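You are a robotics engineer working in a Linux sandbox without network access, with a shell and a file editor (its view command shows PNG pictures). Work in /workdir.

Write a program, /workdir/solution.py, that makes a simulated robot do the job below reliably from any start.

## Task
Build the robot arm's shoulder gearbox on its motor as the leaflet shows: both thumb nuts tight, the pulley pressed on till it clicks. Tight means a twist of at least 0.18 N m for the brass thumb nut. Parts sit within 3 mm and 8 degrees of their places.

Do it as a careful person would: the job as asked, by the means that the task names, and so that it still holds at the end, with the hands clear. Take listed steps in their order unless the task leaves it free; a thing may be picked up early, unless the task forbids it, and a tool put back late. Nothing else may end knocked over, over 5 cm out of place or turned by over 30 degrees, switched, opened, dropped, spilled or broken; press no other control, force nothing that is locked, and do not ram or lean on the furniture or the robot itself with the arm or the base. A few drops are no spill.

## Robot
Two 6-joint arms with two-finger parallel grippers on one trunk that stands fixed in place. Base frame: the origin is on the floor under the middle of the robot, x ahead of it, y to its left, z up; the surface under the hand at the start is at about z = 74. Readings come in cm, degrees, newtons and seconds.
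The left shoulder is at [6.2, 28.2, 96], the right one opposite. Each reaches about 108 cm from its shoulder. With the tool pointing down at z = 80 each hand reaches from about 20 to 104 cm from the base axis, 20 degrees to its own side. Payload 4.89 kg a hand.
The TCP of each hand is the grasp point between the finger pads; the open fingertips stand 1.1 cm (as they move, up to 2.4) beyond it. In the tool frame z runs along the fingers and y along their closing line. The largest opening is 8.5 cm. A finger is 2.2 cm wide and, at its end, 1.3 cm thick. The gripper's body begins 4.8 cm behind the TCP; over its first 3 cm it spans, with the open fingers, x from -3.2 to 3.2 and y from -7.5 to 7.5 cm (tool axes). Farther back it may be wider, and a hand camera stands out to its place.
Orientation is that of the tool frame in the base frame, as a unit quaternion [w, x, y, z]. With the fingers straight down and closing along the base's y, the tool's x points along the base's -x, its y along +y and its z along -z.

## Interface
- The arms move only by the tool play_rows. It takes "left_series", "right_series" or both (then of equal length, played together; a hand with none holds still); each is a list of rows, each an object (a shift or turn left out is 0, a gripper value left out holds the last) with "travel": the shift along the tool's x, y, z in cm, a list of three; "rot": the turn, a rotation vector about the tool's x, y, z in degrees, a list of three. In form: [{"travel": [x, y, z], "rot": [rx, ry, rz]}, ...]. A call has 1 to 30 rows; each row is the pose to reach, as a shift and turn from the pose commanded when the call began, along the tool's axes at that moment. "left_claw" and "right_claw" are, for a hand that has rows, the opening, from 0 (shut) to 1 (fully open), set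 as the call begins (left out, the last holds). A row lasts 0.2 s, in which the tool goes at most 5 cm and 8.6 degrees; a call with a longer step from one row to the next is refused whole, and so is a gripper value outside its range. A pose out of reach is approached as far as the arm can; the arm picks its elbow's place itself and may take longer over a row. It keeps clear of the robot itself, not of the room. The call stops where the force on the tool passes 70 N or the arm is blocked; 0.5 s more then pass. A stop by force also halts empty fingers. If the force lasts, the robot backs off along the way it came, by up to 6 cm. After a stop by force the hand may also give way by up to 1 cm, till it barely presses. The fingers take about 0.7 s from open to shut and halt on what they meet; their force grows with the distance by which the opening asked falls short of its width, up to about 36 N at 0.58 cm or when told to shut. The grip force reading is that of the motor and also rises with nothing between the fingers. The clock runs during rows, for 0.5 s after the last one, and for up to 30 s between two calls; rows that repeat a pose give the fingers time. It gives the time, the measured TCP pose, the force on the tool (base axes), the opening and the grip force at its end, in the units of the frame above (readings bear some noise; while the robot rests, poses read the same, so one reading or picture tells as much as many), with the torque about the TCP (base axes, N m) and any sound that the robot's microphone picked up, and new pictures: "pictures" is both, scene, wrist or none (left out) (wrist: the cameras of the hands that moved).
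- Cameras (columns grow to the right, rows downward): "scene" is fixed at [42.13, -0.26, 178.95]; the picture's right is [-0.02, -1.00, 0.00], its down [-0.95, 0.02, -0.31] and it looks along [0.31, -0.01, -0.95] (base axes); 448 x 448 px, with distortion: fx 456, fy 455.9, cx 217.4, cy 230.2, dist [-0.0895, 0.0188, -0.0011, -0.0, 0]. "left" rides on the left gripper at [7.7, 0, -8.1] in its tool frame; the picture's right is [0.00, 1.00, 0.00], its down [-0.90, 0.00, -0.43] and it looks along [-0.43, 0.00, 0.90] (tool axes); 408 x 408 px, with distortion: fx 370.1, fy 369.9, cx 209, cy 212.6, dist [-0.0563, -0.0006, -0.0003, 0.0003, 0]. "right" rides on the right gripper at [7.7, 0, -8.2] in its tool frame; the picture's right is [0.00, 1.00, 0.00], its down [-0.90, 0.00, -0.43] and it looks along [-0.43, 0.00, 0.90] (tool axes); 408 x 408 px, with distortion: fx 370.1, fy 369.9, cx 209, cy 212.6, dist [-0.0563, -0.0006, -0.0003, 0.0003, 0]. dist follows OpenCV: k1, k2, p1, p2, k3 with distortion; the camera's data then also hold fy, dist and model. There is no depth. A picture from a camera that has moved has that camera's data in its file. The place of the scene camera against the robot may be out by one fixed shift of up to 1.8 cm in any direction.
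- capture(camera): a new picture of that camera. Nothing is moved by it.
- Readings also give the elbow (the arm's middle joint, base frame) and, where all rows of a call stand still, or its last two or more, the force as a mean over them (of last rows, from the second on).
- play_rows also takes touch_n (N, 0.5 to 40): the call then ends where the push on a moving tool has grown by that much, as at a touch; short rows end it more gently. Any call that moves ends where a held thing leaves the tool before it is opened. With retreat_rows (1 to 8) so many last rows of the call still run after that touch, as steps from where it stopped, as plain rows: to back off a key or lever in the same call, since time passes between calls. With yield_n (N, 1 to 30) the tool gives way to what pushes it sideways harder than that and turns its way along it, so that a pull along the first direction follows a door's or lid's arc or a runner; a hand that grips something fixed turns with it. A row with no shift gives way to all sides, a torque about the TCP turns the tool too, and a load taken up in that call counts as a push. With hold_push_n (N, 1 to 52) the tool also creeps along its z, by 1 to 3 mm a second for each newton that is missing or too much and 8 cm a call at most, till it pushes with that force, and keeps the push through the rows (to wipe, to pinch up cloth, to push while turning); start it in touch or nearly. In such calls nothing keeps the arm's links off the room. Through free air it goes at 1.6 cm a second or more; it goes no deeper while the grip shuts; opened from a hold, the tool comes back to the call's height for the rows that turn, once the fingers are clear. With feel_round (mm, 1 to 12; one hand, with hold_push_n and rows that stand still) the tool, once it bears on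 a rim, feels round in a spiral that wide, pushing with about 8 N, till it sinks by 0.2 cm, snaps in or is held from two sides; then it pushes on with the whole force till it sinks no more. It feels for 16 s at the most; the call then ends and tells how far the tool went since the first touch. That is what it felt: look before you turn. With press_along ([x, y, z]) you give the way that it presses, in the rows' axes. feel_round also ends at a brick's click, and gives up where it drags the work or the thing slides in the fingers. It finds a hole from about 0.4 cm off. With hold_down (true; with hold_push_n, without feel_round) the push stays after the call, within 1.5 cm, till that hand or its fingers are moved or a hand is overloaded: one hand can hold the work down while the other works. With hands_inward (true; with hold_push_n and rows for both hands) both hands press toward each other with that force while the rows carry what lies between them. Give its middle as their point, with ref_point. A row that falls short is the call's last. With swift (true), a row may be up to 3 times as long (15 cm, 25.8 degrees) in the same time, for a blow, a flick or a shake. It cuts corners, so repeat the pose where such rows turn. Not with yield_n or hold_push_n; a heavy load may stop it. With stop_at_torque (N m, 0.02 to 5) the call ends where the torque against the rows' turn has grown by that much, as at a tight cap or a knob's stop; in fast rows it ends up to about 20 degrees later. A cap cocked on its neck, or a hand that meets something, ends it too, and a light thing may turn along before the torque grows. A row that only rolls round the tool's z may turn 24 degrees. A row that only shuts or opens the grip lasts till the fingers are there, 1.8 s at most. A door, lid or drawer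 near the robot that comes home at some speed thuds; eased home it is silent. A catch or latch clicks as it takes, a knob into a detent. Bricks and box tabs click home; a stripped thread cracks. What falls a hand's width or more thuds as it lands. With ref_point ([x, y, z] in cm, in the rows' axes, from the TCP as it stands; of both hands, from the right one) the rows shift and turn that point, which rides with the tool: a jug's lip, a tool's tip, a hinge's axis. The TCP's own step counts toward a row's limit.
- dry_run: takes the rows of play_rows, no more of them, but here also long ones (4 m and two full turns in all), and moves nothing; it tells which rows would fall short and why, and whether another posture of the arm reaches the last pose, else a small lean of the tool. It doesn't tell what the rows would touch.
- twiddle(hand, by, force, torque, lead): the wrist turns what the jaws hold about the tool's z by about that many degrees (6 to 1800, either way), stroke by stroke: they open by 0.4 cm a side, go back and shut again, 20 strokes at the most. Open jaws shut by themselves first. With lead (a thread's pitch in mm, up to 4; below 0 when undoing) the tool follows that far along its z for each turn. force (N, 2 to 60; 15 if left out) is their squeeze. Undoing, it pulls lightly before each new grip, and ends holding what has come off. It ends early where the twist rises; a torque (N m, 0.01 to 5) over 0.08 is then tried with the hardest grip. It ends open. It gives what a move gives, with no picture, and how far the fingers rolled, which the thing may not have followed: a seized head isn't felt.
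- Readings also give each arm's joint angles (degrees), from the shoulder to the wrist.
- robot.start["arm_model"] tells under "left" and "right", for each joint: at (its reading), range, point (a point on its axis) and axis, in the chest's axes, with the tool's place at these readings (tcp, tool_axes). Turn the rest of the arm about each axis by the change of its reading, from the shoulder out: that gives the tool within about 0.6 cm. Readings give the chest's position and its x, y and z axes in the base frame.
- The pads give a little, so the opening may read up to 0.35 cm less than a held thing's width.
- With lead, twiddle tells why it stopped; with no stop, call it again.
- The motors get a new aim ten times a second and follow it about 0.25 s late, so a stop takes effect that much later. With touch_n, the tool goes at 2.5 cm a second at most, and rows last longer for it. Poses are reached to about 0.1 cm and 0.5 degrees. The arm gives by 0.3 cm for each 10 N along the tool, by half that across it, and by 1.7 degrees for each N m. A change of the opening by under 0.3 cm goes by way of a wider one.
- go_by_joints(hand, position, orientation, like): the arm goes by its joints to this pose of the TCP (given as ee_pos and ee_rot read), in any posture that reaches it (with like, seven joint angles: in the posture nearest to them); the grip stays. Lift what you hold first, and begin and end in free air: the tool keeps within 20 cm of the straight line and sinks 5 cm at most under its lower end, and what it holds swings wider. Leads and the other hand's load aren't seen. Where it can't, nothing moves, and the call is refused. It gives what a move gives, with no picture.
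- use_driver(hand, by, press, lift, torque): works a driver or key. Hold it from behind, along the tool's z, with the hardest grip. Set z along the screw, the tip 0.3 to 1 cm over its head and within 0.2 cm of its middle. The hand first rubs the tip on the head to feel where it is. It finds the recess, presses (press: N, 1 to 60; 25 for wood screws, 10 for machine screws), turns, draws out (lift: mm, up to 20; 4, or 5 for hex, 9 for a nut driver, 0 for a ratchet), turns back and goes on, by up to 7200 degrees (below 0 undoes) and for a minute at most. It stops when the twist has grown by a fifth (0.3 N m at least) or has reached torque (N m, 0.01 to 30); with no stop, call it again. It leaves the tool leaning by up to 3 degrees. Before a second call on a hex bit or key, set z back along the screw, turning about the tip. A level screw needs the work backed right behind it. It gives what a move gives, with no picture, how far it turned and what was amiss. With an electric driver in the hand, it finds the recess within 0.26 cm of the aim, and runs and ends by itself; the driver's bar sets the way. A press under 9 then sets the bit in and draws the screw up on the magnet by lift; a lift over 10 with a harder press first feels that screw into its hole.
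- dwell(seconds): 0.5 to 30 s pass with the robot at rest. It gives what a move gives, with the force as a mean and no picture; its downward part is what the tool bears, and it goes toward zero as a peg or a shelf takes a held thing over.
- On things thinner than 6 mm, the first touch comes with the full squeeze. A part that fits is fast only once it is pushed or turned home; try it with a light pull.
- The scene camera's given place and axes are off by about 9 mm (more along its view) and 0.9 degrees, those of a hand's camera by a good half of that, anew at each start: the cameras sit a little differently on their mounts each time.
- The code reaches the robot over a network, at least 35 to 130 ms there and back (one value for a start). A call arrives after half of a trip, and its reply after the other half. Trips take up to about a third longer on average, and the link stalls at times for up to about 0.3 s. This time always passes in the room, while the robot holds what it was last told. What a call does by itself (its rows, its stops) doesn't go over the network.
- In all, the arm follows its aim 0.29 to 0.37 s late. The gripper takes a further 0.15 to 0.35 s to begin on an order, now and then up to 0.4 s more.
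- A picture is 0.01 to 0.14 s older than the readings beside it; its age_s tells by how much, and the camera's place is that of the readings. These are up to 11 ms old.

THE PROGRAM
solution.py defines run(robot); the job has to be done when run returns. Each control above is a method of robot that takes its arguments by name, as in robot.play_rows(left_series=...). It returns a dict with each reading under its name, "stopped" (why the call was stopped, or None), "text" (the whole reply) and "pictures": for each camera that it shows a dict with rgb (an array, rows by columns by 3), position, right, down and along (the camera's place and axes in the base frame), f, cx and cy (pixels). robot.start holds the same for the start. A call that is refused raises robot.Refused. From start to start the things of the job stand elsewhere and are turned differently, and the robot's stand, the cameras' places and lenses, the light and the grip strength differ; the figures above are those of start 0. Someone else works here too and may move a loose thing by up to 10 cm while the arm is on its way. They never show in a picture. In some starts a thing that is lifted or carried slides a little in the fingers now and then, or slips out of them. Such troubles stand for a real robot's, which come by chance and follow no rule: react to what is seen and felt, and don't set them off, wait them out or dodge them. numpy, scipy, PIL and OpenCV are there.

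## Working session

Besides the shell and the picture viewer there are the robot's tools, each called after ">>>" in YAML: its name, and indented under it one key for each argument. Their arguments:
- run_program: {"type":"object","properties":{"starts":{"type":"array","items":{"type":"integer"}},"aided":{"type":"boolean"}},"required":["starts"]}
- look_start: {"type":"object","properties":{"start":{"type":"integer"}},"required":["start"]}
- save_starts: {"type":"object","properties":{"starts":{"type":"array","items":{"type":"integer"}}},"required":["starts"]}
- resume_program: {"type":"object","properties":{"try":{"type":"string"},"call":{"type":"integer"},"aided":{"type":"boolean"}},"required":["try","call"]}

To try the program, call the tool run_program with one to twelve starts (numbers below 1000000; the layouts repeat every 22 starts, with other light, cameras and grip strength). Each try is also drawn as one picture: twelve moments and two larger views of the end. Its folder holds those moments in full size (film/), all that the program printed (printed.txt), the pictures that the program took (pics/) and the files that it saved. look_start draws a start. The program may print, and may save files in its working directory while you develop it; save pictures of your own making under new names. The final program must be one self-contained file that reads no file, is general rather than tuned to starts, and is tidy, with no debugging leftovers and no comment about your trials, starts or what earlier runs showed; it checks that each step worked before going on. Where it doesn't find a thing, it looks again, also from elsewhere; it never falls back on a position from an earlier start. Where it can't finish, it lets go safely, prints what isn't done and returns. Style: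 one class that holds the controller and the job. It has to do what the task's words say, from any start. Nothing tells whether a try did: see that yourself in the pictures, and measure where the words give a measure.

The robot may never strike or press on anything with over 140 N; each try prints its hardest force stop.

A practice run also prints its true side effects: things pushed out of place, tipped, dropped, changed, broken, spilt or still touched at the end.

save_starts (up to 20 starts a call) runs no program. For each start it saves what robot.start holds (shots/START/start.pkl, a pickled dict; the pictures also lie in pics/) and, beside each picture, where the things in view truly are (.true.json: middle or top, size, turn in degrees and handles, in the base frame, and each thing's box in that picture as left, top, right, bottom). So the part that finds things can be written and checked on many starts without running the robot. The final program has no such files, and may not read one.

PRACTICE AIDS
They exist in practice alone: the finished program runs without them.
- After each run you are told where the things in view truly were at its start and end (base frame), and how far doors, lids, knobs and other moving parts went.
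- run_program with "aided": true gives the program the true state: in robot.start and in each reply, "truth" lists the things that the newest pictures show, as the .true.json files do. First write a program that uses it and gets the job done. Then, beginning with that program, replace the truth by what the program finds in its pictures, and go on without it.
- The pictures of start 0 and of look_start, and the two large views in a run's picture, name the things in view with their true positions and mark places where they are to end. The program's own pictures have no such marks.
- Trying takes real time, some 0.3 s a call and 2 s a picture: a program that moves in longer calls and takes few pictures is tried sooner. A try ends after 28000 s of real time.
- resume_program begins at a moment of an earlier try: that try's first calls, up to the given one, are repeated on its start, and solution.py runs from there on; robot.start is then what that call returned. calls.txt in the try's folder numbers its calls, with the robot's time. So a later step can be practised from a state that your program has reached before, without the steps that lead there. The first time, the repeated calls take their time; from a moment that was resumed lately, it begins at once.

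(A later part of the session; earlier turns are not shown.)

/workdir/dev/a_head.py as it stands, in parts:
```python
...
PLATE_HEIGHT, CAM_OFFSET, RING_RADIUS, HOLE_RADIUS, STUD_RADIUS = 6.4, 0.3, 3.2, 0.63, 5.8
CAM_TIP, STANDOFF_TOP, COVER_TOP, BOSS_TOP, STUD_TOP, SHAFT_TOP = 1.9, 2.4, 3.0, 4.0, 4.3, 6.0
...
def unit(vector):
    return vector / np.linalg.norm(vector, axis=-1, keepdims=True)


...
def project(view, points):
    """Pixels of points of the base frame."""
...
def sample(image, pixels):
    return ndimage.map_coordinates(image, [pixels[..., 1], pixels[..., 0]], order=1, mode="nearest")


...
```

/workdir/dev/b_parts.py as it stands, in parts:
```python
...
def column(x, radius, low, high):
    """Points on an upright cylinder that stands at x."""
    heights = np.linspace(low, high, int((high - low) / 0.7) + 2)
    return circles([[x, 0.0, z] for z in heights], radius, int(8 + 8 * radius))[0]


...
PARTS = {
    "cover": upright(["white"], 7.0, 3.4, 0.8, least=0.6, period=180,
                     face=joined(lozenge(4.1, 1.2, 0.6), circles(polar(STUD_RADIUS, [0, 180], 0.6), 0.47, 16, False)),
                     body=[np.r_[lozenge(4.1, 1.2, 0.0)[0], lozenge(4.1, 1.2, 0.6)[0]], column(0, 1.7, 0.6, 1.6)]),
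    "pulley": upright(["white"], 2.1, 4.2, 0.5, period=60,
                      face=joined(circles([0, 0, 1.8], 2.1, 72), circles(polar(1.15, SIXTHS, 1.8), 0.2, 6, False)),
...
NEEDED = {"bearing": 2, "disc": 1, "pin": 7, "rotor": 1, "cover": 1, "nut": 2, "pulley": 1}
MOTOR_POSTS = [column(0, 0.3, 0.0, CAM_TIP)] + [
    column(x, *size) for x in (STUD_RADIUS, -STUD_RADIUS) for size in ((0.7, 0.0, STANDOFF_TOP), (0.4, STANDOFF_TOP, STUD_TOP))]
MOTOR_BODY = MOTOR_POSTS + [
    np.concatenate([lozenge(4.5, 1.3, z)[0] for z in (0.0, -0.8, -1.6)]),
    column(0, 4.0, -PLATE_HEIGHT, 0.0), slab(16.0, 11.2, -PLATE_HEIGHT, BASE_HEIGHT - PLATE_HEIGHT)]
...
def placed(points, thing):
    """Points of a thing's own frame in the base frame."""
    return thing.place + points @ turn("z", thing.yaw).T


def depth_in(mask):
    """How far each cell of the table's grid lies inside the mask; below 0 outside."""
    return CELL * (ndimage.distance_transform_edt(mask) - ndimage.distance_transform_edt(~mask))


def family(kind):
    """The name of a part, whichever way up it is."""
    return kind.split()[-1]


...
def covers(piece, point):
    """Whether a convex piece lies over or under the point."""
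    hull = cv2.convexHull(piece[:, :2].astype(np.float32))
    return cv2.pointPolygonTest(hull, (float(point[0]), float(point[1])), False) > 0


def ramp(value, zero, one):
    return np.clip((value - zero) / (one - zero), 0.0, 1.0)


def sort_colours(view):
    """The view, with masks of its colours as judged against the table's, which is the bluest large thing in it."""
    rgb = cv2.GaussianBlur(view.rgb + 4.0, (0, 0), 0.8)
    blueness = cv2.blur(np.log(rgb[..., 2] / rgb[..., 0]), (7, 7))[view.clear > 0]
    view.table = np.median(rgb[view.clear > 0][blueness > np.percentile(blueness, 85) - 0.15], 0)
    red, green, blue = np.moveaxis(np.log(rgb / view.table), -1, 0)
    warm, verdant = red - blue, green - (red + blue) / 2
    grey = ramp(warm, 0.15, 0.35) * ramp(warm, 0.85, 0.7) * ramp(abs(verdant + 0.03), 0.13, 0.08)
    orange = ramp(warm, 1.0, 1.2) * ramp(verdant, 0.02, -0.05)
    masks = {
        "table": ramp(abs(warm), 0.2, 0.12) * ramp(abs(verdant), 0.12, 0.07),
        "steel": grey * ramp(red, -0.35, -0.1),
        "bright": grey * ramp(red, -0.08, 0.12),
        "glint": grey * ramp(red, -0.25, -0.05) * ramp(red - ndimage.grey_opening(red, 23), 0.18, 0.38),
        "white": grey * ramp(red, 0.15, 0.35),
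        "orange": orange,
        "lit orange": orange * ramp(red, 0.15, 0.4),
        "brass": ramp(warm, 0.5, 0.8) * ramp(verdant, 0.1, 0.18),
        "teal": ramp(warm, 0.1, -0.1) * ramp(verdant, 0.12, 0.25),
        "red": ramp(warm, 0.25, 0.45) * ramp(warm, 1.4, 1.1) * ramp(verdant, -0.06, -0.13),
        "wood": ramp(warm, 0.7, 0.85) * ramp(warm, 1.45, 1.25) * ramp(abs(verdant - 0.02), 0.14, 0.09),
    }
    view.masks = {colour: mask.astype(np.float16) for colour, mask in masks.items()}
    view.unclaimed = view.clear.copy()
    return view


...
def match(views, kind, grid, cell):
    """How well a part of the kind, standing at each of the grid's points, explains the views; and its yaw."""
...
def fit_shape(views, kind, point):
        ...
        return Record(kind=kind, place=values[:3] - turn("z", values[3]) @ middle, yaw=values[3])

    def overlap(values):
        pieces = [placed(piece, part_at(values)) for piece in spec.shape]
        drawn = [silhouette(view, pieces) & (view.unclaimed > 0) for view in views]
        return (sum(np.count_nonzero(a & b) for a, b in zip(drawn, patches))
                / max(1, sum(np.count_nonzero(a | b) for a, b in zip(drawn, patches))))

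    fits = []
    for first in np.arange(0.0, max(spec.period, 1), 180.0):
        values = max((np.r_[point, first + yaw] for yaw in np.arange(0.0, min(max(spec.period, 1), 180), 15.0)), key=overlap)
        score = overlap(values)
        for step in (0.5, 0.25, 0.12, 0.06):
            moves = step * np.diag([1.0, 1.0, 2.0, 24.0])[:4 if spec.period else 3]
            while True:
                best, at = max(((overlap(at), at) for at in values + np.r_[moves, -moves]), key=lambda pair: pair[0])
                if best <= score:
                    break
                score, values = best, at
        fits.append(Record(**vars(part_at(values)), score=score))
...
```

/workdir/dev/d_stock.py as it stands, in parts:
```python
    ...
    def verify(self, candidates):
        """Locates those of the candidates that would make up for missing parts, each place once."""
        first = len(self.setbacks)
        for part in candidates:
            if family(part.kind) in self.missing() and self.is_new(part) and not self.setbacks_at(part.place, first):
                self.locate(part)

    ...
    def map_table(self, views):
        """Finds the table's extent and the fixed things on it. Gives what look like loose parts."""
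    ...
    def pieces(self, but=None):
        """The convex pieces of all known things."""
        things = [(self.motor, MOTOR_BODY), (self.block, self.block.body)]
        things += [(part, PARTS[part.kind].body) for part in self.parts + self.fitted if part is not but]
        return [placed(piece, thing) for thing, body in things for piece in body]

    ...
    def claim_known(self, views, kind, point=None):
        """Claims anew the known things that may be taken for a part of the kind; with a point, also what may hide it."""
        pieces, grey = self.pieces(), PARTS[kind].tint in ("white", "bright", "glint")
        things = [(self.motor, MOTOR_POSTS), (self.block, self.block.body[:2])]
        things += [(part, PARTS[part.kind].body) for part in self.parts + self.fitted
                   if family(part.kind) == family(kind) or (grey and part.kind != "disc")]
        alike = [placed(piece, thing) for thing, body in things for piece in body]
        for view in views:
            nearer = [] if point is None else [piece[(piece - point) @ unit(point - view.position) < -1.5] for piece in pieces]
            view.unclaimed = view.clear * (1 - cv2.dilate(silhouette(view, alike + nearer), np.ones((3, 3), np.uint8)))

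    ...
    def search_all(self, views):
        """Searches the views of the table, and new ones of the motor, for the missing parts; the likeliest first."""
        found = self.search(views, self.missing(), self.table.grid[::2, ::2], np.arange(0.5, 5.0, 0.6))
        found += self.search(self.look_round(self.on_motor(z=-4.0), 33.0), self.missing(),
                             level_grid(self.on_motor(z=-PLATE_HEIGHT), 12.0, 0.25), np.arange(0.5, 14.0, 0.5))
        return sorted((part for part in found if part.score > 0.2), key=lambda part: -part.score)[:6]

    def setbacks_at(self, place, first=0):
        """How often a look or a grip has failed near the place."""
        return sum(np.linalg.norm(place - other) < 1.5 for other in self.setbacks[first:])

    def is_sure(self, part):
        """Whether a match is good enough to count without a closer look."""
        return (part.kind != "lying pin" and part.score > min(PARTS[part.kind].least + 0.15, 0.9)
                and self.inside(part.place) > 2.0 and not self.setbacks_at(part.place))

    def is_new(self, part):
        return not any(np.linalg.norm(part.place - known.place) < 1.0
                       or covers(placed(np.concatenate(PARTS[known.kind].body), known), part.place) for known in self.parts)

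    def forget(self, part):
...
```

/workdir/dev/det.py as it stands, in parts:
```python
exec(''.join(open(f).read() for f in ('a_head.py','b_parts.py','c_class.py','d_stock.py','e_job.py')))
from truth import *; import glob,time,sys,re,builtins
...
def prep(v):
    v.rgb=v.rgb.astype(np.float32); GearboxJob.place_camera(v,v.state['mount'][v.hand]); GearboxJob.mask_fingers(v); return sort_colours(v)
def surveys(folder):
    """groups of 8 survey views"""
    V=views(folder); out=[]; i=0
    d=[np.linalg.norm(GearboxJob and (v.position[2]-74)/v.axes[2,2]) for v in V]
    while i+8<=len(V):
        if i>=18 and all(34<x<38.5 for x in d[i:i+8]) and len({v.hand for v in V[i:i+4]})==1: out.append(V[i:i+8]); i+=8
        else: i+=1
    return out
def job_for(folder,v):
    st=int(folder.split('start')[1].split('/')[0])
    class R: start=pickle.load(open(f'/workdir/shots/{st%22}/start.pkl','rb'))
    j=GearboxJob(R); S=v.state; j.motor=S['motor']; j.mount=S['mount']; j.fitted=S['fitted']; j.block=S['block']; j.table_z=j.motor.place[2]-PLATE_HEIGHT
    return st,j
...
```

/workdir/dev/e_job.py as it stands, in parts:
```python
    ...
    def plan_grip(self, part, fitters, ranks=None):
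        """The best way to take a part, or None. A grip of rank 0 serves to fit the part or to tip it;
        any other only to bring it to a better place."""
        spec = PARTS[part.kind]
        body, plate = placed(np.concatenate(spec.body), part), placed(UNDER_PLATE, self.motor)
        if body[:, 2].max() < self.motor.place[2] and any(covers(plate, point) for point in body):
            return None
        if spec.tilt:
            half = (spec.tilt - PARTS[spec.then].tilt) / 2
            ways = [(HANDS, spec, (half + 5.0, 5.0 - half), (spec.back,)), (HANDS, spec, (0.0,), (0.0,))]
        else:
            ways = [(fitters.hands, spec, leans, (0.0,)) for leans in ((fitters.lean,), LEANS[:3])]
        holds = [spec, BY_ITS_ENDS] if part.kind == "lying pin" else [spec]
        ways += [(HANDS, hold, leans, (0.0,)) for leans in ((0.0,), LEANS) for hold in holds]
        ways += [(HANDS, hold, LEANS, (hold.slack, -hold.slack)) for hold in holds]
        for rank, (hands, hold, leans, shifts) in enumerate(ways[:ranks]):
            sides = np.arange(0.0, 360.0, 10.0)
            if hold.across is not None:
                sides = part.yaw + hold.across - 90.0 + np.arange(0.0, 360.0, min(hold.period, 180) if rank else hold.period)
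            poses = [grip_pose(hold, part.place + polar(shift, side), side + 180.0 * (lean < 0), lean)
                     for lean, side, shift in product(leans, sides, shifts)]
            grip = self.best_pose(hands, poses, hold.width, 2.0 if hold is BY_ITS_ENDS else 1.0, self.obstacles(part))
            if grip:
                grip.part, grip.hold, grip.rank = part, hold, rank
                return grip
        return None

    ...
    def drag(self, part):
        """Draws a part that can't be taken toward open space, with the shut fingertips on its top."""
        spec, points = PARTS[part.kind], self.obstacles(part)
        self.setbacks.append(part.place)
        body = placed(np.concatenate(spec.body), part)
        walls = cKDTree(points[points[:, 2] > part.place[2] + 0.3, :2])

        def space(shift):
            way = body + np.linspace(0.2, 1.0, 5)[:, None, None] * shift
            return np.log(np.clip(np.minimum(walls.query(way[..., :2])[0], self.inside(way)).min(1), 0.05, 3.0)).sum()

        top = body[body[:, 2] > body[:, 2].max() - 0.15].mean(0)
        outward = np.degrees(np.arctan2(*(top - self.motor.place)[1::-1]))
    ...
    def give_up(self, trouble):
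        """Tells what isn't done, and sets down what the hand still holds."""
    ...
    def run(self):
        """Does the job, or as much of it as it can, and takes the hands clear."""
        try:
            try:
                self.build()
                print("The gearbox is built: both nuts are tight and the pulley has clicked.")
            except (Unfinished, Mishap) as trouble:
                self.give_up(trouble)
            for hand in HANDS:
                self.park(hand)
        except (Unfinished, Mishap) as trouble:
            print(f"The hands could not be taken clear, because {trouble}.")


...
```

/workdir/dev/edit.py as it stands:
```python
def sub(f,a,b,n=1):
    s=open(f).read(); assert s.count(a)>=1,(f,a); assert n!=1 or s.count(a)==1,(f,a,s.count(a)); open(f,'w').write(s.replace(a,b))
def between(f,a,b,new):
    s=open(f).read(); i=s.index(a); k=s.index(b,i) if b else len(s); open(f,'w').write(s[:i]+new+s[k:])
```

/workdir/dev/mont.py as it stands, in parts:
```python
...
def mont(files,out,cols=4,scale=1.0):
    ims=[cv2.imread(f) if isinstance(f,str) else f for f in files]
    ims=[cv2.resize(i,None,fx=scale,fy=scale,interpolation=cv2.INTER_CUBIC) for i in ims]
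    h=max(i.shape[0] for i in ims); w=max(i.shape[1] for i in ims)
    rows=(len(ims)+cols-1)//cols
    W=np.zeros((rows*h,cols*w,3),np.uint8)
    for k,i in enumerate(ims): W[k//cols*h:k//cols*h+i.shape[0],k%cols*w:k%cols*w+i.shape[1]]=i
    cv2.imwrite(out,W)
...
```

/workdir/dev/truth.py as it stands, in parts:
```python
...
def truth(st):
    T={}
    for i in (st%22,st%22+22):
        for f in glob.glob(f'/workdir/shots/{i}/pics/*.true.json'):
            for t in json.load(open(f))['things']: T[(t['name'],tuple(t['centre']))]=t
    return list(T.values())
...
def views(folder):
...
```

```bash
cd /workdir/dev; cat > t41.py <<'EOF'
import glob,re,sys,collections,numpy as np
S=collections.defaultdict(list)
for pat in sys.argv[1:]:
  for d in sorted(glob.glob(pat)):
    for l in open(d+'/out.txt'):
        m=re.match(r'(locate2?|inspect) (\d+) ([a-z ]+) \[(.*?)\] \[(.*?)\] (\S+) (\S+) (\S+)',l)
        if m: S[m[1][:6],m[3]].append((float(m[7]),float(m[8]),round(float(np.linalg.norm(np.array(m[5].split(),float))),2),d.split('/')[-1],m[2]))
for k in sorted(S):
    a=sorted(S[k]); print(k,len(a),'med',a[len(a)//2][:2],[x for x in a[:5]])
EOF
python t41.py '../runs/045_start*'; grep -h "^survey" ../runs/045_start*/out.txt | cut -c1-200
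```

```text
('inspec', 'bearing') 27 med (0.64, 0.75) [(0.0, 0.39, 0.56, '045_start1013', '94'), (0.0, 0.39, 0.85, '045_start1013', '96'), (0.0, 0.42, 0.9, '045_start1013', '98'), (0.59, 0.69, 0.03, '045_start1053', '638'), (0.61, 0.5, 0.04, '045_start249', '713')]
('inspec', 'cover') 12 med (0.76, 0.84) [(0.69, 0.86, 0.04, '045_start249', '595'), (0.7, 0.79, 0.04, '045_start1111', '440'), (0.73, 0.74, 0.09, '045_start1013', '504'), (0.73, 0.8, 0.01, '045_start1088', '583'), (0.74, 0.7, 0.05, '045_start1038', '420')]
('inspec', 'disc') 27 med (0.85, 0.7) [(0.0, 0.23, 0.59, '045_start1074', '139'), (0.0, 0.27, 0.38, '045_start1074', '135'), (0.0, 0.28, 0.84, '045_start1074', '137'), (0.72, 0.7, 0.02, '045_start1053', '414'), (0.74, 0.69, 0.04, '045_start1111', '374')]
('inspec', 'nut') 24 med (1.0, 0.92) [(0.99, 1.0, 0.04, '045_start1082', '452'), (1.0, 0.69, 0.05, '045_start1061', '471'), (1.0, 0.79, 0.04, '045_start1111', '574'), (1.0, 0.79, 0.05, '045_start1053', '610'), (1.0, 0.88, 0.03, '045_start1111', '505')]
('inspec', 'pin') 99 med (1.0, 0.88) [(0.0, 0.12, 0.24, '045_start1039', '370'), (0.0, 0.16, 0.56, '045_start1088', '157'), (0.0, 0.22, 0.69, '045_start1088', '155'), (0.0, 0.28, 0.36, '045_start1039', '372'), (0.0, 0.28, 0.55, '045_start1088', '262')]
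('inspec', 'pulley') 12 med (0.76, 0.78) [(0.69, 0.72, 0.05, '045_start1111', '650'), (0.69, 0.76, 0.03, '045_start1013', '663'), (0.7, 0.72, 0.02, '045_start1061', '558'), (0.73, 0.8, 0.01, '045_start1038', '558'), (0.74, 0.71, 0.04, '045_start249', '762')]
('inspec', 'rotor') 12 med (0.87, 0.75) [(0.87, 0.6, 0.04, '045_start1082', '391'), (0.87, 0.67, 0.03, '045_start1038', '390'), (0.87, 0.69, 0.04, '045_start1074', '451'), (0.87, 0.69, 0.04, '045_start1088', '552'), (0.87, 0.69, 0.07, '045_start1013', '473')]
('locate', 'bearing') 27 med (0.98, 0.97) [(0.92, 0.92, 0.09, '045_start1061', '506'), (0.92, 1.0, 0.06, '045_start1090', '88'), (0.94, 0.81, 0.06, '045_start1111', '578'), (0.96, 0.83, 0.06, '045_start249', '689'), (0.96, 0.97, 0.04, '045_start1088', '82')]
('locate', 'cover') 14 med (0.99, 0.97) [(0.68, 1.0, 0.04, '045_start1074', '88'), (0.87, 1.0, 0.02, '045_start1074', '455'), (0.94, 1.0, 0.05, '045_start1082', '395'), (0.95, 0.94, 0.07, '045_start1013', '477'), (0.95, 0.97, 0.04, '045_start1038', '394')]
('locate', 'disc') 14 med (0.93, 0.96) [(0.91, 0.95, 0.08, '045_start1039', '140'), (0.92, 0.94, 0.05, '045_start1074', '124'), (0.92, 0.95, 0.08, '045_start1088', '114'), (0.93, 0.93, 0.07, '045_start1053', '114'), (0.93, 0.94, 0.09, '045_start1074', '172')]
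('locate', 'lying pin') 9 med (1.0, 0.69) [(0.99, 0.5, 0.14, '045_start1088', '291'), (0.99, 0.75, 0.15, '045_start1088', '185'), (0.99, 0.81, 0.03, '045_start1090', '370'), (1.0, 0.66, 0.01, '045_start1088', '471'), (1.0, 0.69, 0.07, '045_start1088', '286')]
('locate', 'nut') 72 med (1.0, 1.0) [(0.79, 1.0, 0.0, '045_start249', '633'), (0.8, 1.0, 0.17, '045_start249', '633'), (0.87, 1.0, 0.0, '045_start1053', '566'), (0.88, 1.0, 0.14, '045_start1053', '566'), (0.9, 1.0, 0.15, '045_start1116', '502')]
('locate', 'pin') 117 med (1.0, 1.0) [(0.59, 1.0, 0.06, '045_start1090', '143'), (0.6, 1.0, 0.06, '045_start1090', '171'), (0.69, 1.0, 0.01, '045_start1074', '199'), (0.7, 1.0, 0.02, '045_start1074', '92'), (0.71, 1.0, 0.04, '045_start1074', '227')]
('locate', 'pulley') 42 med (0.97, 0.97) [(0.85, 0.94, 0.06, '045_start1061', '82'), (0.86, 0.94, 0.0, '045_start1061', '82'), (0.88, 0.96, 0.01, '045_start1061', '535'), (0.89, 0.96, 0.0, '045_start1061', '535'), (0.89, 0.96, 0.04, '045_start1111', '627')]
('locate', 'rotor') 13 med (0.88, 0.85) [(0.0, 0.33, 1.49, '045_start1053', '418'), (0.87, 0.85, 0.03, '045_start1053', '452'), (0.87, 0.85, 0.1, '045_start249', '515'), (0.87, 0.88, 0.13, '045_start1038', '360'), (0.88, 0.83, 0.11, '045_start1013', '443')]
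survey 80 set() 15 [('lying pin', [74.1, -31.7, 0.0], 0.92)]
survey 119 {'pin'} 14 [('pin', [72.1, -29.0, 0.0], 0.8), ('lying pin', [74.1, -31.5, 0.0], 0.96)]
survey 80 set() 15 []
survey 79 {'pin'} 14 []
survey 395 set() 7 []
survey 79 {'pin'} 14 [('pin', [77.1, 12.7, 0.0], 0.87)]
survey 79 {'pin'} 14 []
survey 80 {'pin'} 13 [('pin', [63.9, -12.6, 0.0], 0.99), ('pin', [66.1, 8.6, 0.0], 0.81), ('lying pin', [101.5, -24.0, 0.0], 0.56)]
survey 160 {'pin'} 12 [('pin', [64.0, -12.6, 0.0], 0.99), ('pin', [66.1, 8.6, 0.0], 0.8), ('lying pin', [101.5, -24.0, 0.0], 0.57)]
survey 80 set() 15 []
survey 79 set() 15 []
survey 180 {'pin'} 12 [('lying pin', [77.3, 4.4, 0.0], 0.89)]
survey 283 {'pin'} 9 [('lying pin', [74.7, -5.1, 0.0], 0.95), ('lying pin', [77.3, 4.2, 0.0], 0.92)]
survey 78 {'pin'} 14 [('lying pin', [75.3, -16.5, 0.0], 0.9)]
survey 79 set() 15 []
survey 477 set() 4 []
survey 540 set() 3 []
survey 78 set() 15 []
survey 79 {'pin', 'bearing'} 13 [('pin', [68.7, -10.2, 0.0], 0.98)]
survey 227 {'pin'} 11 [('pin', [68.7, -10.2, 0.0], 0.98)]
```

```bash
cd /workdir/dev; export OMP_NUM_THREADS=1; cat > t42.py <<'EOF'
exec(open('det.py').read())
ims=[]
for a in sys.argv[1:]:
    f,n=a.split(':'); V=views(f'../runs/{f}'); n=int(n); v=prep(min(V,key=lambda v:abs(v.n-n)))
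    l=[l for l in open(f'../runs/{f}/out.txt') if l.startswith(f'locate {n} ')][0]
    m=re.match(r'(locate2?|inspect) (\d+) ([a-z ]+) \[(.*?)\] \[(.*?)\] (\S+)',l); k=m[3]; p=np.array(m[4].split(),float)+np.array(m[5].split(),float)
    pts,nr=PARTS[k].face; T=Record(place=p,yaw=float(m[6]))
    for off in (-0.22,0.25):
        px=project(v,placed(pts+off*nr,T)); c=np.stack([sample(v.rgb[...,i],px) for i in range(3)],1); r,g,b=np.log((c+4)/v.table).T
        print(a,k,off,'table',v.table.round(),np.median(c,0).round(),'warm',np.percentile(r-b,[10,50,90]),'verd',np.percentile(g-(r+b)/2,[10,50,90]),'red',np.percentile(r,[10,50,90]))
    ims.append(np.ascontiguousarray(v.rgb.astype(np.uint8)[...,::-1]))
    ims.append(cv2.cvtColor((255*v.masks[PARTS[k].colours[0]].astype(np.float32)).astype(np.uint8),cv2.COLOR_GRAY2BGR))
mont(ims,'/tmp/m.png',4,0.9)
EOF
python t42.py 045_start1090:143 045_start1074:199 045_start1074:88 045_start249:633
```

```text
045_start1090:143 pin -0.22 table [134. 141. 150.] [255. 246. 225.] warm [0.23 0.24 0.25] verd [0.02 0.03 0.03] red [0.66 0.66 0.66]
045_start1090:143 pin 0.25 table [134. 141. 150.] [119. 124. 133.] warm [-0.04  0.    0.01] verd [-0.02 -0.01 -0.  ] red [-0.31 -0.08 -0.02]
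045_start1074:199 pin -0.22 table [152. 180. 200.] [255. 255. 254.] warm [0.27 0.28 0.28] verd [-0.03 -0.03 -0.03] red [0.53 0.53 0.53]
045_start1074:199 pin 0.25 table [152. 180. 200.] [131. 154. 173.] warm [-0.03 -0.    0.01] verd [-0.01 -0.01  0.  ] red [-0.33 -0.12 -0.02]
045_start1074:88 cover -0.22 table [160. 189. 210.] [255. 255. 253.] warm [0.27 0.27 0.33] verd [-0.03 -0.03  0.  ] red [0.48 0.48 0.48]
045_start1074:88 cover 0.25 table [160. 189. 210.] [133. 158. 179.] warm [-0.02 -0.01  0.07] verd [-0.03 -0.01  0.  ] red [-0.56 -0.16 -0.07]
045_start249:633 nut -0.22 table [130. 178. 225.] [188. 150.  56.] warm [1.61 1.7  1.79] verd [0.29 0.32 0.37] red [0.36 0.39 0.4 ]
045_start249:633 nut 0.25 table [130. 178. 225.] [112. 152. 199.] warm [-0.01  0.03  1.21] verd [-0.02 -0.01  0.32] red [-0.52 -0.12 -0.01]
```

View /tmp/m.png

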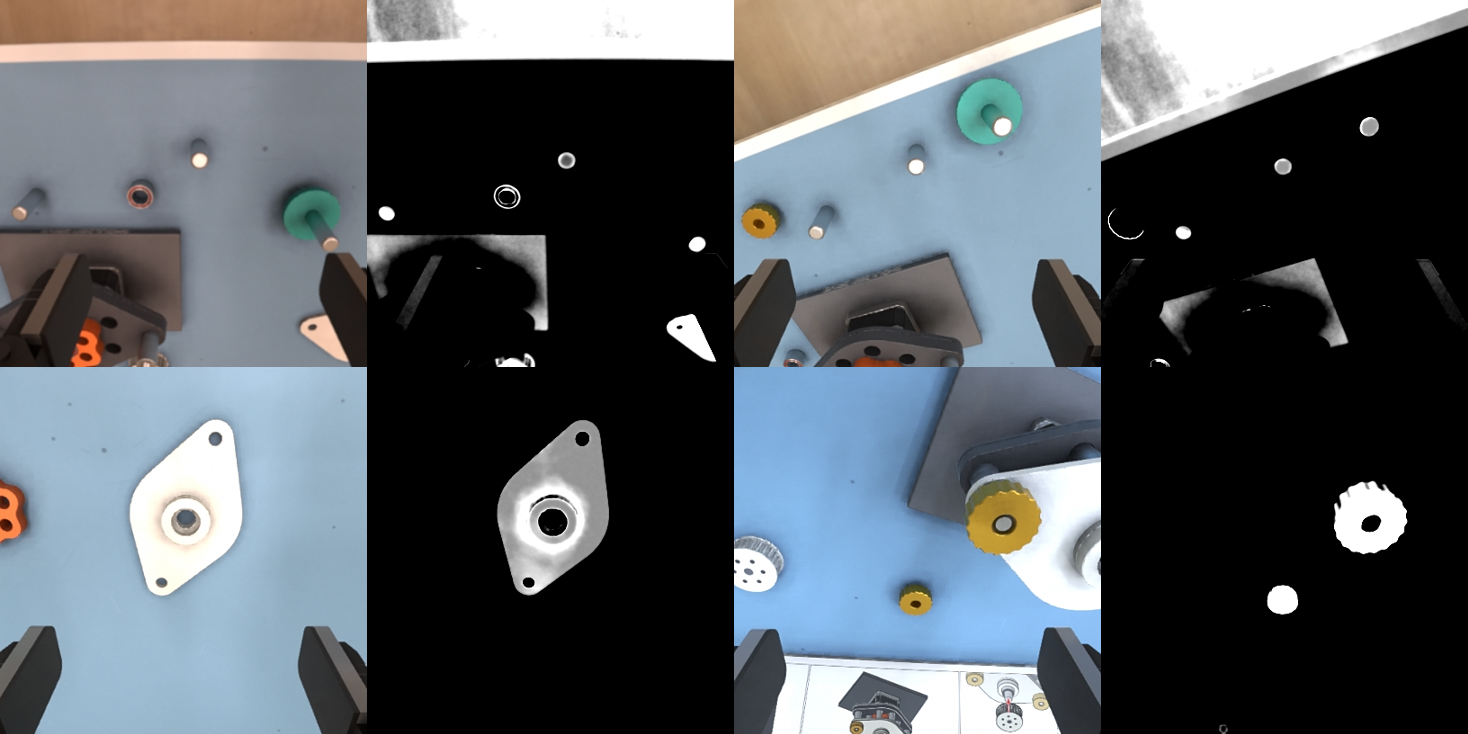

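```bash
cd /workdir/dev; export OMP_NUM_THREADS=1; cat > t43.py <<'EOF'
exec(open('det.py').read())
from multiprocessing import Pool
def one(d):
    S=surveys(d)
    if not S: return d,None
    V=[prep(v) for v in S[0]]; st,j=job_for(d,V[-1]); j.fitted=[]; j.parts=[]; j.table=None
    F=j.map_table(V); T=truth(st); out=[]
    names={'steel bearing':'bearing','orange lobed disc':'disc','steel ring pin':'pin','teal output rotor':'rotor','white gearbox cover':'cover','brass thumb nut':'nut','white timing pulley':'pulley'}
    good=0; false=[]; sc=[]
    for p in F:
        if any(names.get(t['name'])==family(p.kind) and np.linalg.norm(np.array(t['centre'][:2])-p.place[:2])<1.0 for t in T): good+=1; sc.append((round(float(p.score-PARTS[p.kind].least),2),p.kind))
        else: false.append((p.kind,p.place[:2].round(1).tolist(),round(float(p.score),2)))
    return d[8:],good,sum(j.is_sure(p) for p in F),false,sorted(sc)[:3]
with Pool(2) as P:
    for r in P.map(one,sorted(sum((glob.glob(a) for a in sys.argv[1:]),[]))): print(*r)
EOF
python t43.py '../runs/045_start*'
python - <<'EOF'
from edit import *
sub('b_parts.py',"""    orange = ramp(warm, 1.0""","""    grey = np.maximum(grey, ramp(rgb.min(2), 205.0, 230.0) * ramp(red, 0.15, 0.3))  # too bright to show a colour
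    orange = ramp(warm, 1.0""")
EOF
echo; python t43.py '../runs/045_start*'
```

```text
045_start1013 15 15 [('pin', [72.1, -28.8], 0.93)] [(0.18, 'pin'), (0.18, 'pin'), (0.19, 'pin')]
045_start1038 15 15 [] [(0.17, 'pin'), (0.18, 'pin'), (0.18, 'pin')]
045_start1039 14 [13] [] [(0.18, 'pin'), (0.18, 'pin'), (0.18, 'pin')]
045_start1053 15 14 [] [(0.07, 'pin'), (0.18, 'pin'), (0.18, 'pin')]
045_start1061 14 13 [] [(0.02, 'pulley'), (0.17, 'pin'), (0.18, 'pin')]
045_start1074 15 [12] [('lying pin', [101.5, -24.0], 0.56)] [(0.01, 'pin'), (0.13, 'cover'), (0.18, 'pin')]
045_start1082 15 15 [] [(0.18, 'pin'), (0.18, 'pin'), (0.19, 'pin')]
045_start1088 15 14 [] [(0.03, 'bearing'), (0.19, 'pin'), (0.19, 'pin')]
045_start1090 15 14 [] [(0.14, 'pin'), (0.16, 'pin'), (0.16, 'rotor')]
045_start1111 15 15 [] [(0.17, 'pin'), (0.17, 'pin'), (0.18, 'pin')]
045_start1116 15 14 [] [(0.03, 'bearing'), (0.18, 'pin'), (0.18, 'pin')]
045_start249 14 [13] [] [(0.17, 'pin'), (0.18, 'pin'), (0.18, 'pin')]

045_start1013 15 15 [('pin', [72.1, -28.8], 0.93)] [(0.18, 'pin'), (0.18, 'pin'), (0.19, 'pin')]
045_start1038 15 15 [] [(0.17, 'pin'), (0.18, 'pin'), (0.18, 'pin')]
045_start1039 14 [13] [] [(0.18, 'pin'), (0.18, 'pin'), (0.18, 'pin')]
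045_start1053 15 14 [] [(0.07, 'pin'), (0.18, 'pin'), (0.18, 'pin')]
045_start1061 14 13 [] [(0.02, 'pulley'), (0.17, 'pin'), (0.18, 'pin')]
045_start1074 15 [14] [('lying pin', [101.5, -24.0], 0.56)] [(0.18, 'pin'), (0.19, 'pin'), (0.19, 'pin')]
045_start1082 15 15 [] [(0.18, 'pin'), (0.18, 'pin'), (0.19, 'pin')]
045_start1088 15 14 [] [(0.03, 'bearing'), (0.19, 'pin'), (0.19, 'pin')]
045_start1090 15 14 [] [(0.14, 'pin'), (0.16, 'pin'), (0.16, 'rotor')]
045_start1111 15 15 [] [(0.17, 'pin'), (0.17, 'pin'), (0.18, 'pin')]
045_start1116 15 14 [] [(0.03, 'bearing'), (0.18, 'pin'), (0.18, 'pin')]
045_start249 14 [13] [] [(0.17, 'pin'), (0.18, 'pin'), (0.18, 'pin')]
```

```bash
cd /workdir/dev; cat a_head.py b_parts.py c_class.py d_stock.py e_job.py > /tmp/clean.py; python -m pyflakes /tmp/clean.py 2>&1 | head; python -m pycodestyle --max-line-length=120 /tmp/clean.py 2>&1 | head -3; awk 'length>120{print FILENAME":"FNR": "length": "$0}' a_head.py b_parts.py c_class.py d_stock.py e_job.py; python - <<'EOF'
import ast,re
s=open('/tmp/clean.py').read(); t=ast.parse(s)
names=[n.name for n in ast.walk(t) if isinstance(n,(ast.FunctionDef,ast.ClassDef))]
names+=[x.id for n in t.body if isinstance(n,ast.Assign) for tg in n.targets for x in ast.walk(tg) if isinstance(x,ast.Name)]
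print([n for n in names if len(re.findall(r'\b'+n+r'\b',s))<2])
print([n.name for n in ast.walk(t) if isinstance(n,ast.FunctionDef) and not ast.get_docstring(n)])
print(len(s.splitlines()))
EOF
```

```text
python3.13: No module named pyflakes
python3.13: No module named pycodestyle
b_parts.py:106: 128:     column(x, *size) for x in (STUD_RADIUS, -STUD_RADIUS) for size in ((0.7, 0.0, STANDOFF_TOP), (0.4, STANDOFF_TOP, STUD_TOP))]
b_parts.py:274: 125:         values = max((np.r_[point, first + yaw] for yaw in np.arange(0.0, min(max(spec.period, 1), 180), 15.0)), key=overlap)
b_parts.py:298: 124:         return np.r_[errors, values[:2] - place[:2], (values[2] - yaw) * (0.01 if spec.period else 100.0), values[3] * 10.0]
d_stock.py:18: 124:                 self.verify(sorted(self.search_all(views) + found + earlier, key=lambda part: self.setbacks_at(part.place)))
d_stock.py:72: 122:         tall = np.isin(labels, np.flatnonzero(areas > 12.0) + 1) & ndimage.binary_dilation(self.table.tall, iterations=20)
d_stock.py:118: 121:         """Claims anew the known things that may be taken for a part of the kind; with a point, also what may hide it."""
d_stock.py:125: 127:             nearer = [] if point is None else [piece[(piece - point) @ unit(point - view.position) < -1.5] for piece in pieces]
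d_stock.py:156: 124:                        or covers(placed(np.concatenate(PARTS[known.kind].body), known), part.place) for known in self.parts)
e_job.py:53: 125:                 sides = part.yaw + hold.across - 90.0 + np.arange(0.0, 360.0, min(hold.period, 180) if rank else hold.period)
['__init__']
['turn', 'spin_of', 'wrap', 'polar', 'unit', 'sample', 'joined', 'height_of', 'ramp', 'run', 'part_at', 'overlap', 'outline', 'misfit', '__init__', 'pose', 'opening', 'reaches', 'force', 'move', 'park', 'place_camera', 'on_motor', 'is_new', 'forget', 'nearest', 'set_opening', 'insert_disc', 'insert_pin', 'insert_cover', 'holes', 'misfit', 'space', 'preference']
1531
```

```bash
cd /workdir/dev; export OMP_NUM_THREADS=1; python - <<'EOF'
from edit import *
sub('b_parts.py',"""MOTOR_POSTS = [column(0, 0.3, 0.0, CAM_TIP)] + [
    column(x, *size) for x in (STUD_RADIUS, -STUD_RADIUS) for size in ((0.7, 0.0, STANDOFF_TOP), (0.4, STANDOFF_TOP, STUD_TOP))]
""","""MOTOR_POSTS = [column(0, 0.3, 0.0, CAM_TIP)] + [
    post for x in (STUD_RADIUS, -STUD_RADIUS)
    for post in (column(x, 0.7, 0.0, STANDOFF_TOP), column(x, 0.4, STANDOFF_TOP, STUD_TOP))]
""")
sub('b_parts.py',"""    fits = []
    for first in np.arange(0.0, max(spec.period, 1), 180.0):
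        values = max((np.r_[point, first + yaw] for yaw in np.arange(0.0, min(max(spec.period, 1), 180), 15.0)), key=overlap)
""","""    fits, period = [], max(spec.period, 1)
    for first in np.arange(0.0, period, 180.0):
        values = max((np.r_[point, first + yaw] for yaw in np.arange(0.0, min(period, 180), 15.0)), key=overlap)
""")
sub('b_parts.py',"""        return np.r_[errors, values[:2] - place[:2], (values[2] - yaw) * (0.01 if spec.period else 100.0), values[3] * 10.0]

    values = np.r_[place[:2], yaw, 0.0]
""","""        return np.r_[errors, (values - guess) * [1.0, 1.0, 0.01 if spec.period else 100.0, 10.0]]

    values = guess = np.r_[place[:2], yaw, 0.0]
""")
sub('d_stock.py',"""                self.verify(sorted(self.search_all(views) + found + earlier, key=lambda part: self.setbacks_at(part.place)))
""","""                candidates = self.search_all(views) + found + earlier
                self.verify(sorted(candidates, key=lambda part: self.setbacks_at(part.place)))
""")
sub('d_stock.py',"""        tall = np.isin(labels, np.flatnonzero(areas > 12.0) + 1) & ndimage.binary_dilation(self.table.tall, iterations=20)
""","""        tall = np.isin(labels, np.flatnonzero(areas > 12.0) + 1)
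        tall &= ndimage.binary_dilation(self.table.tall, iterations=20)
""")
sub('d_stock.py',"Claims anew the known things that may be taken for a part of the kind; with a point, also what may hide it.","Claims anew the known things that look like a part of the kind; with a point, also what may hide it.")
sub('d_stock.py',"""        pieces, grey = self.pieces(), PARTS[kind].tint in ("white", "bright", "glint")
""","""        pieces, grey = [] if point is None else self.pieces(), PARTS[kind].tint in ("white", "bright", "glint")
""")
sub('d_stock.py',"""            nearer = [] if point is None else [piece[(piece - point) @ unit(point - view.position) < -1.5] for piece in pieces]
""","""            nearer = [piece[(piece - point) @ unit(point - view.position) < -1.5] for piece in pieces]
""")
sub('d_stock.py',"""        return not any(np.linalg.norm(part.place - known.place) < 1.0
                       or covers(placed(np.concatenate(PARTS[known.kind].body), known), part.place) for known in self.parts)
""","""        \"\"\"Whether no listed part is at this one's place.\"\"\"
        return not any(np.linalg.norm(part.place - known.place) < 1.0 or covers(body_of(known), part.place)
                       for known in self.parts)
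""")
sub('b_parts.py',"""def depth_in(mask):""","""def body_of(part):
    \"\"\"Points on a part, in the base frame.\"\"\"
    return placed(np.concatenate(PARTS[part.kind].body), part)


def depth_in(mask):""")
sub('e_job.py',"body, plate = placed(np.concatenate(spec.body), part), placed","body, plate = body_of(part), placed")
sub('e_job.py',"body = placed(np.concatenate(spec.body), part)","body = body_of(part)")
sub('e_job.py',"""                sides = part.yaw + hold.across - 90.0 + np.arange(0.0, 360.0, min(hold.period, 180) if rank else hold.period)
""","""                period = min(hold.period, 180) if rank else hold.period
                sides = part.yaw + hold.across - 90.0 + np.arange(0.0, 360.0, period)
""")
sub('e_job.py',"""            except (Unfinished, Mishap) as trouble:
                self.give_up(trouble)""","""            except Exception as trouble:  # whatever it is, the hands must end empty and clear
                self.give_up(trouble)""")
EOF
python t43.py '../runs/045_start10[13]*'; python t42.py 045_start1090:143 | head -1
cat a_head.py b_parts.py c_class.py d_stock.py e_job.py > ../solution.py; python -m py_compile ../solution.py; awk 'length>120' ../solution.py; cat mock.py | head -30
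```

```text
045_start1013 15 15 [('pin', [72.1, -28.8], 0.93)] [(0.18, 'pin'), (0.18, 'pin'), (0.19, 'pin')]
045_start1038 15 15 [] [(0.17, 'pin'), (0.18, 'pin'), (0.18, 'pin')]
045_start1039 14 [13] [] [(0.18, 'pin'), (0.18, 'pin'), (0.18, 'pin')]
045_start1090:143 pin -0.22 table [134. 141. 150.] [255. 246. 225.] warm [0.23 0.24 0.25] verd [0.02 0.03 0.03] red [0.66 0.66 0.66]
import sys; args=sys.argv[1:]; sys.argv=['x']
exec(open("det.py").read().split("if __name__")[0])
import copy, builtins
st0,J0,_=offline('../runs/009_start6/log.pkl')
class Mock:
    n=0
    class Refused(Exception): pass
    def __init__(s,start): s.start=start; s.now=dict(start); s.now['stopped']=None; s.now['left_joint angles']=s.now['right_joint angles']=[0]*7; s.now['text']='torque asked for click'
    def twiddle(s,**k): return dict(s.now)
    def play_rows(s,**k):
        s.n+=1
        for h in HANDS:
            if h+'_series' in k:
                w,x,y,z=s.now[h+'_ee_rot']; R=Rotation.from_quat([x,y,z,w]).as_matrix(); r=k[h+'_series'][-1]
                s.now[h+'_ee_pos']=np.array(s.now[h+'_ee_pos'])+R@r.get('travel',[0,0,0])
                x,y,z,w=Rotation.from_matrix(R@spin(r.get('rot',[0,0,0]))).as_quat(); s.now[h+'_ee_rot']=[w,x,y,z]
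                s.now[h+'_force']=[0,0,0]; s.now[h+'_ft_torque']=[0,0,0]
                s.now['time']+=0.2*len(k[h+'_series'])+0.6
                if h+'_claw' in k: s.now[h+'_grip_width']=max(k[h+'_claw']*8.5,s.w)
        return dict(s.now)
for st in map(int,args):
    far=st>=100; st%=100; T=truth(st); m=[t for t in T if 'motor' in t['name']]; mc=m[0]['centre'][:2] if m else {7:[86,5],14:[86,-5]}[st]
    if far:
        for t in T: t['centre'][0]+=5
        mc=[86,0]
    R=Mock(pickle.load(open(f'/workdir/shots/{st}/start.pkl','rb'))); R.w=0
    j=GearboxJob(R); j.motor=Record(place=np.r_[mc,80.4],yaw=-90.0); d=j.motor.place-J0.motor.place
    j.fixtures=J0.fixtures+d; j.table=Record(grid=J0.table.grid+d*[1,0.6,0],inside=J0.table.inside); j.block=copy.deepcopy(J0.block); j.block.place+=d
    for t in T:
        k=t['name'].split()[-1]
```

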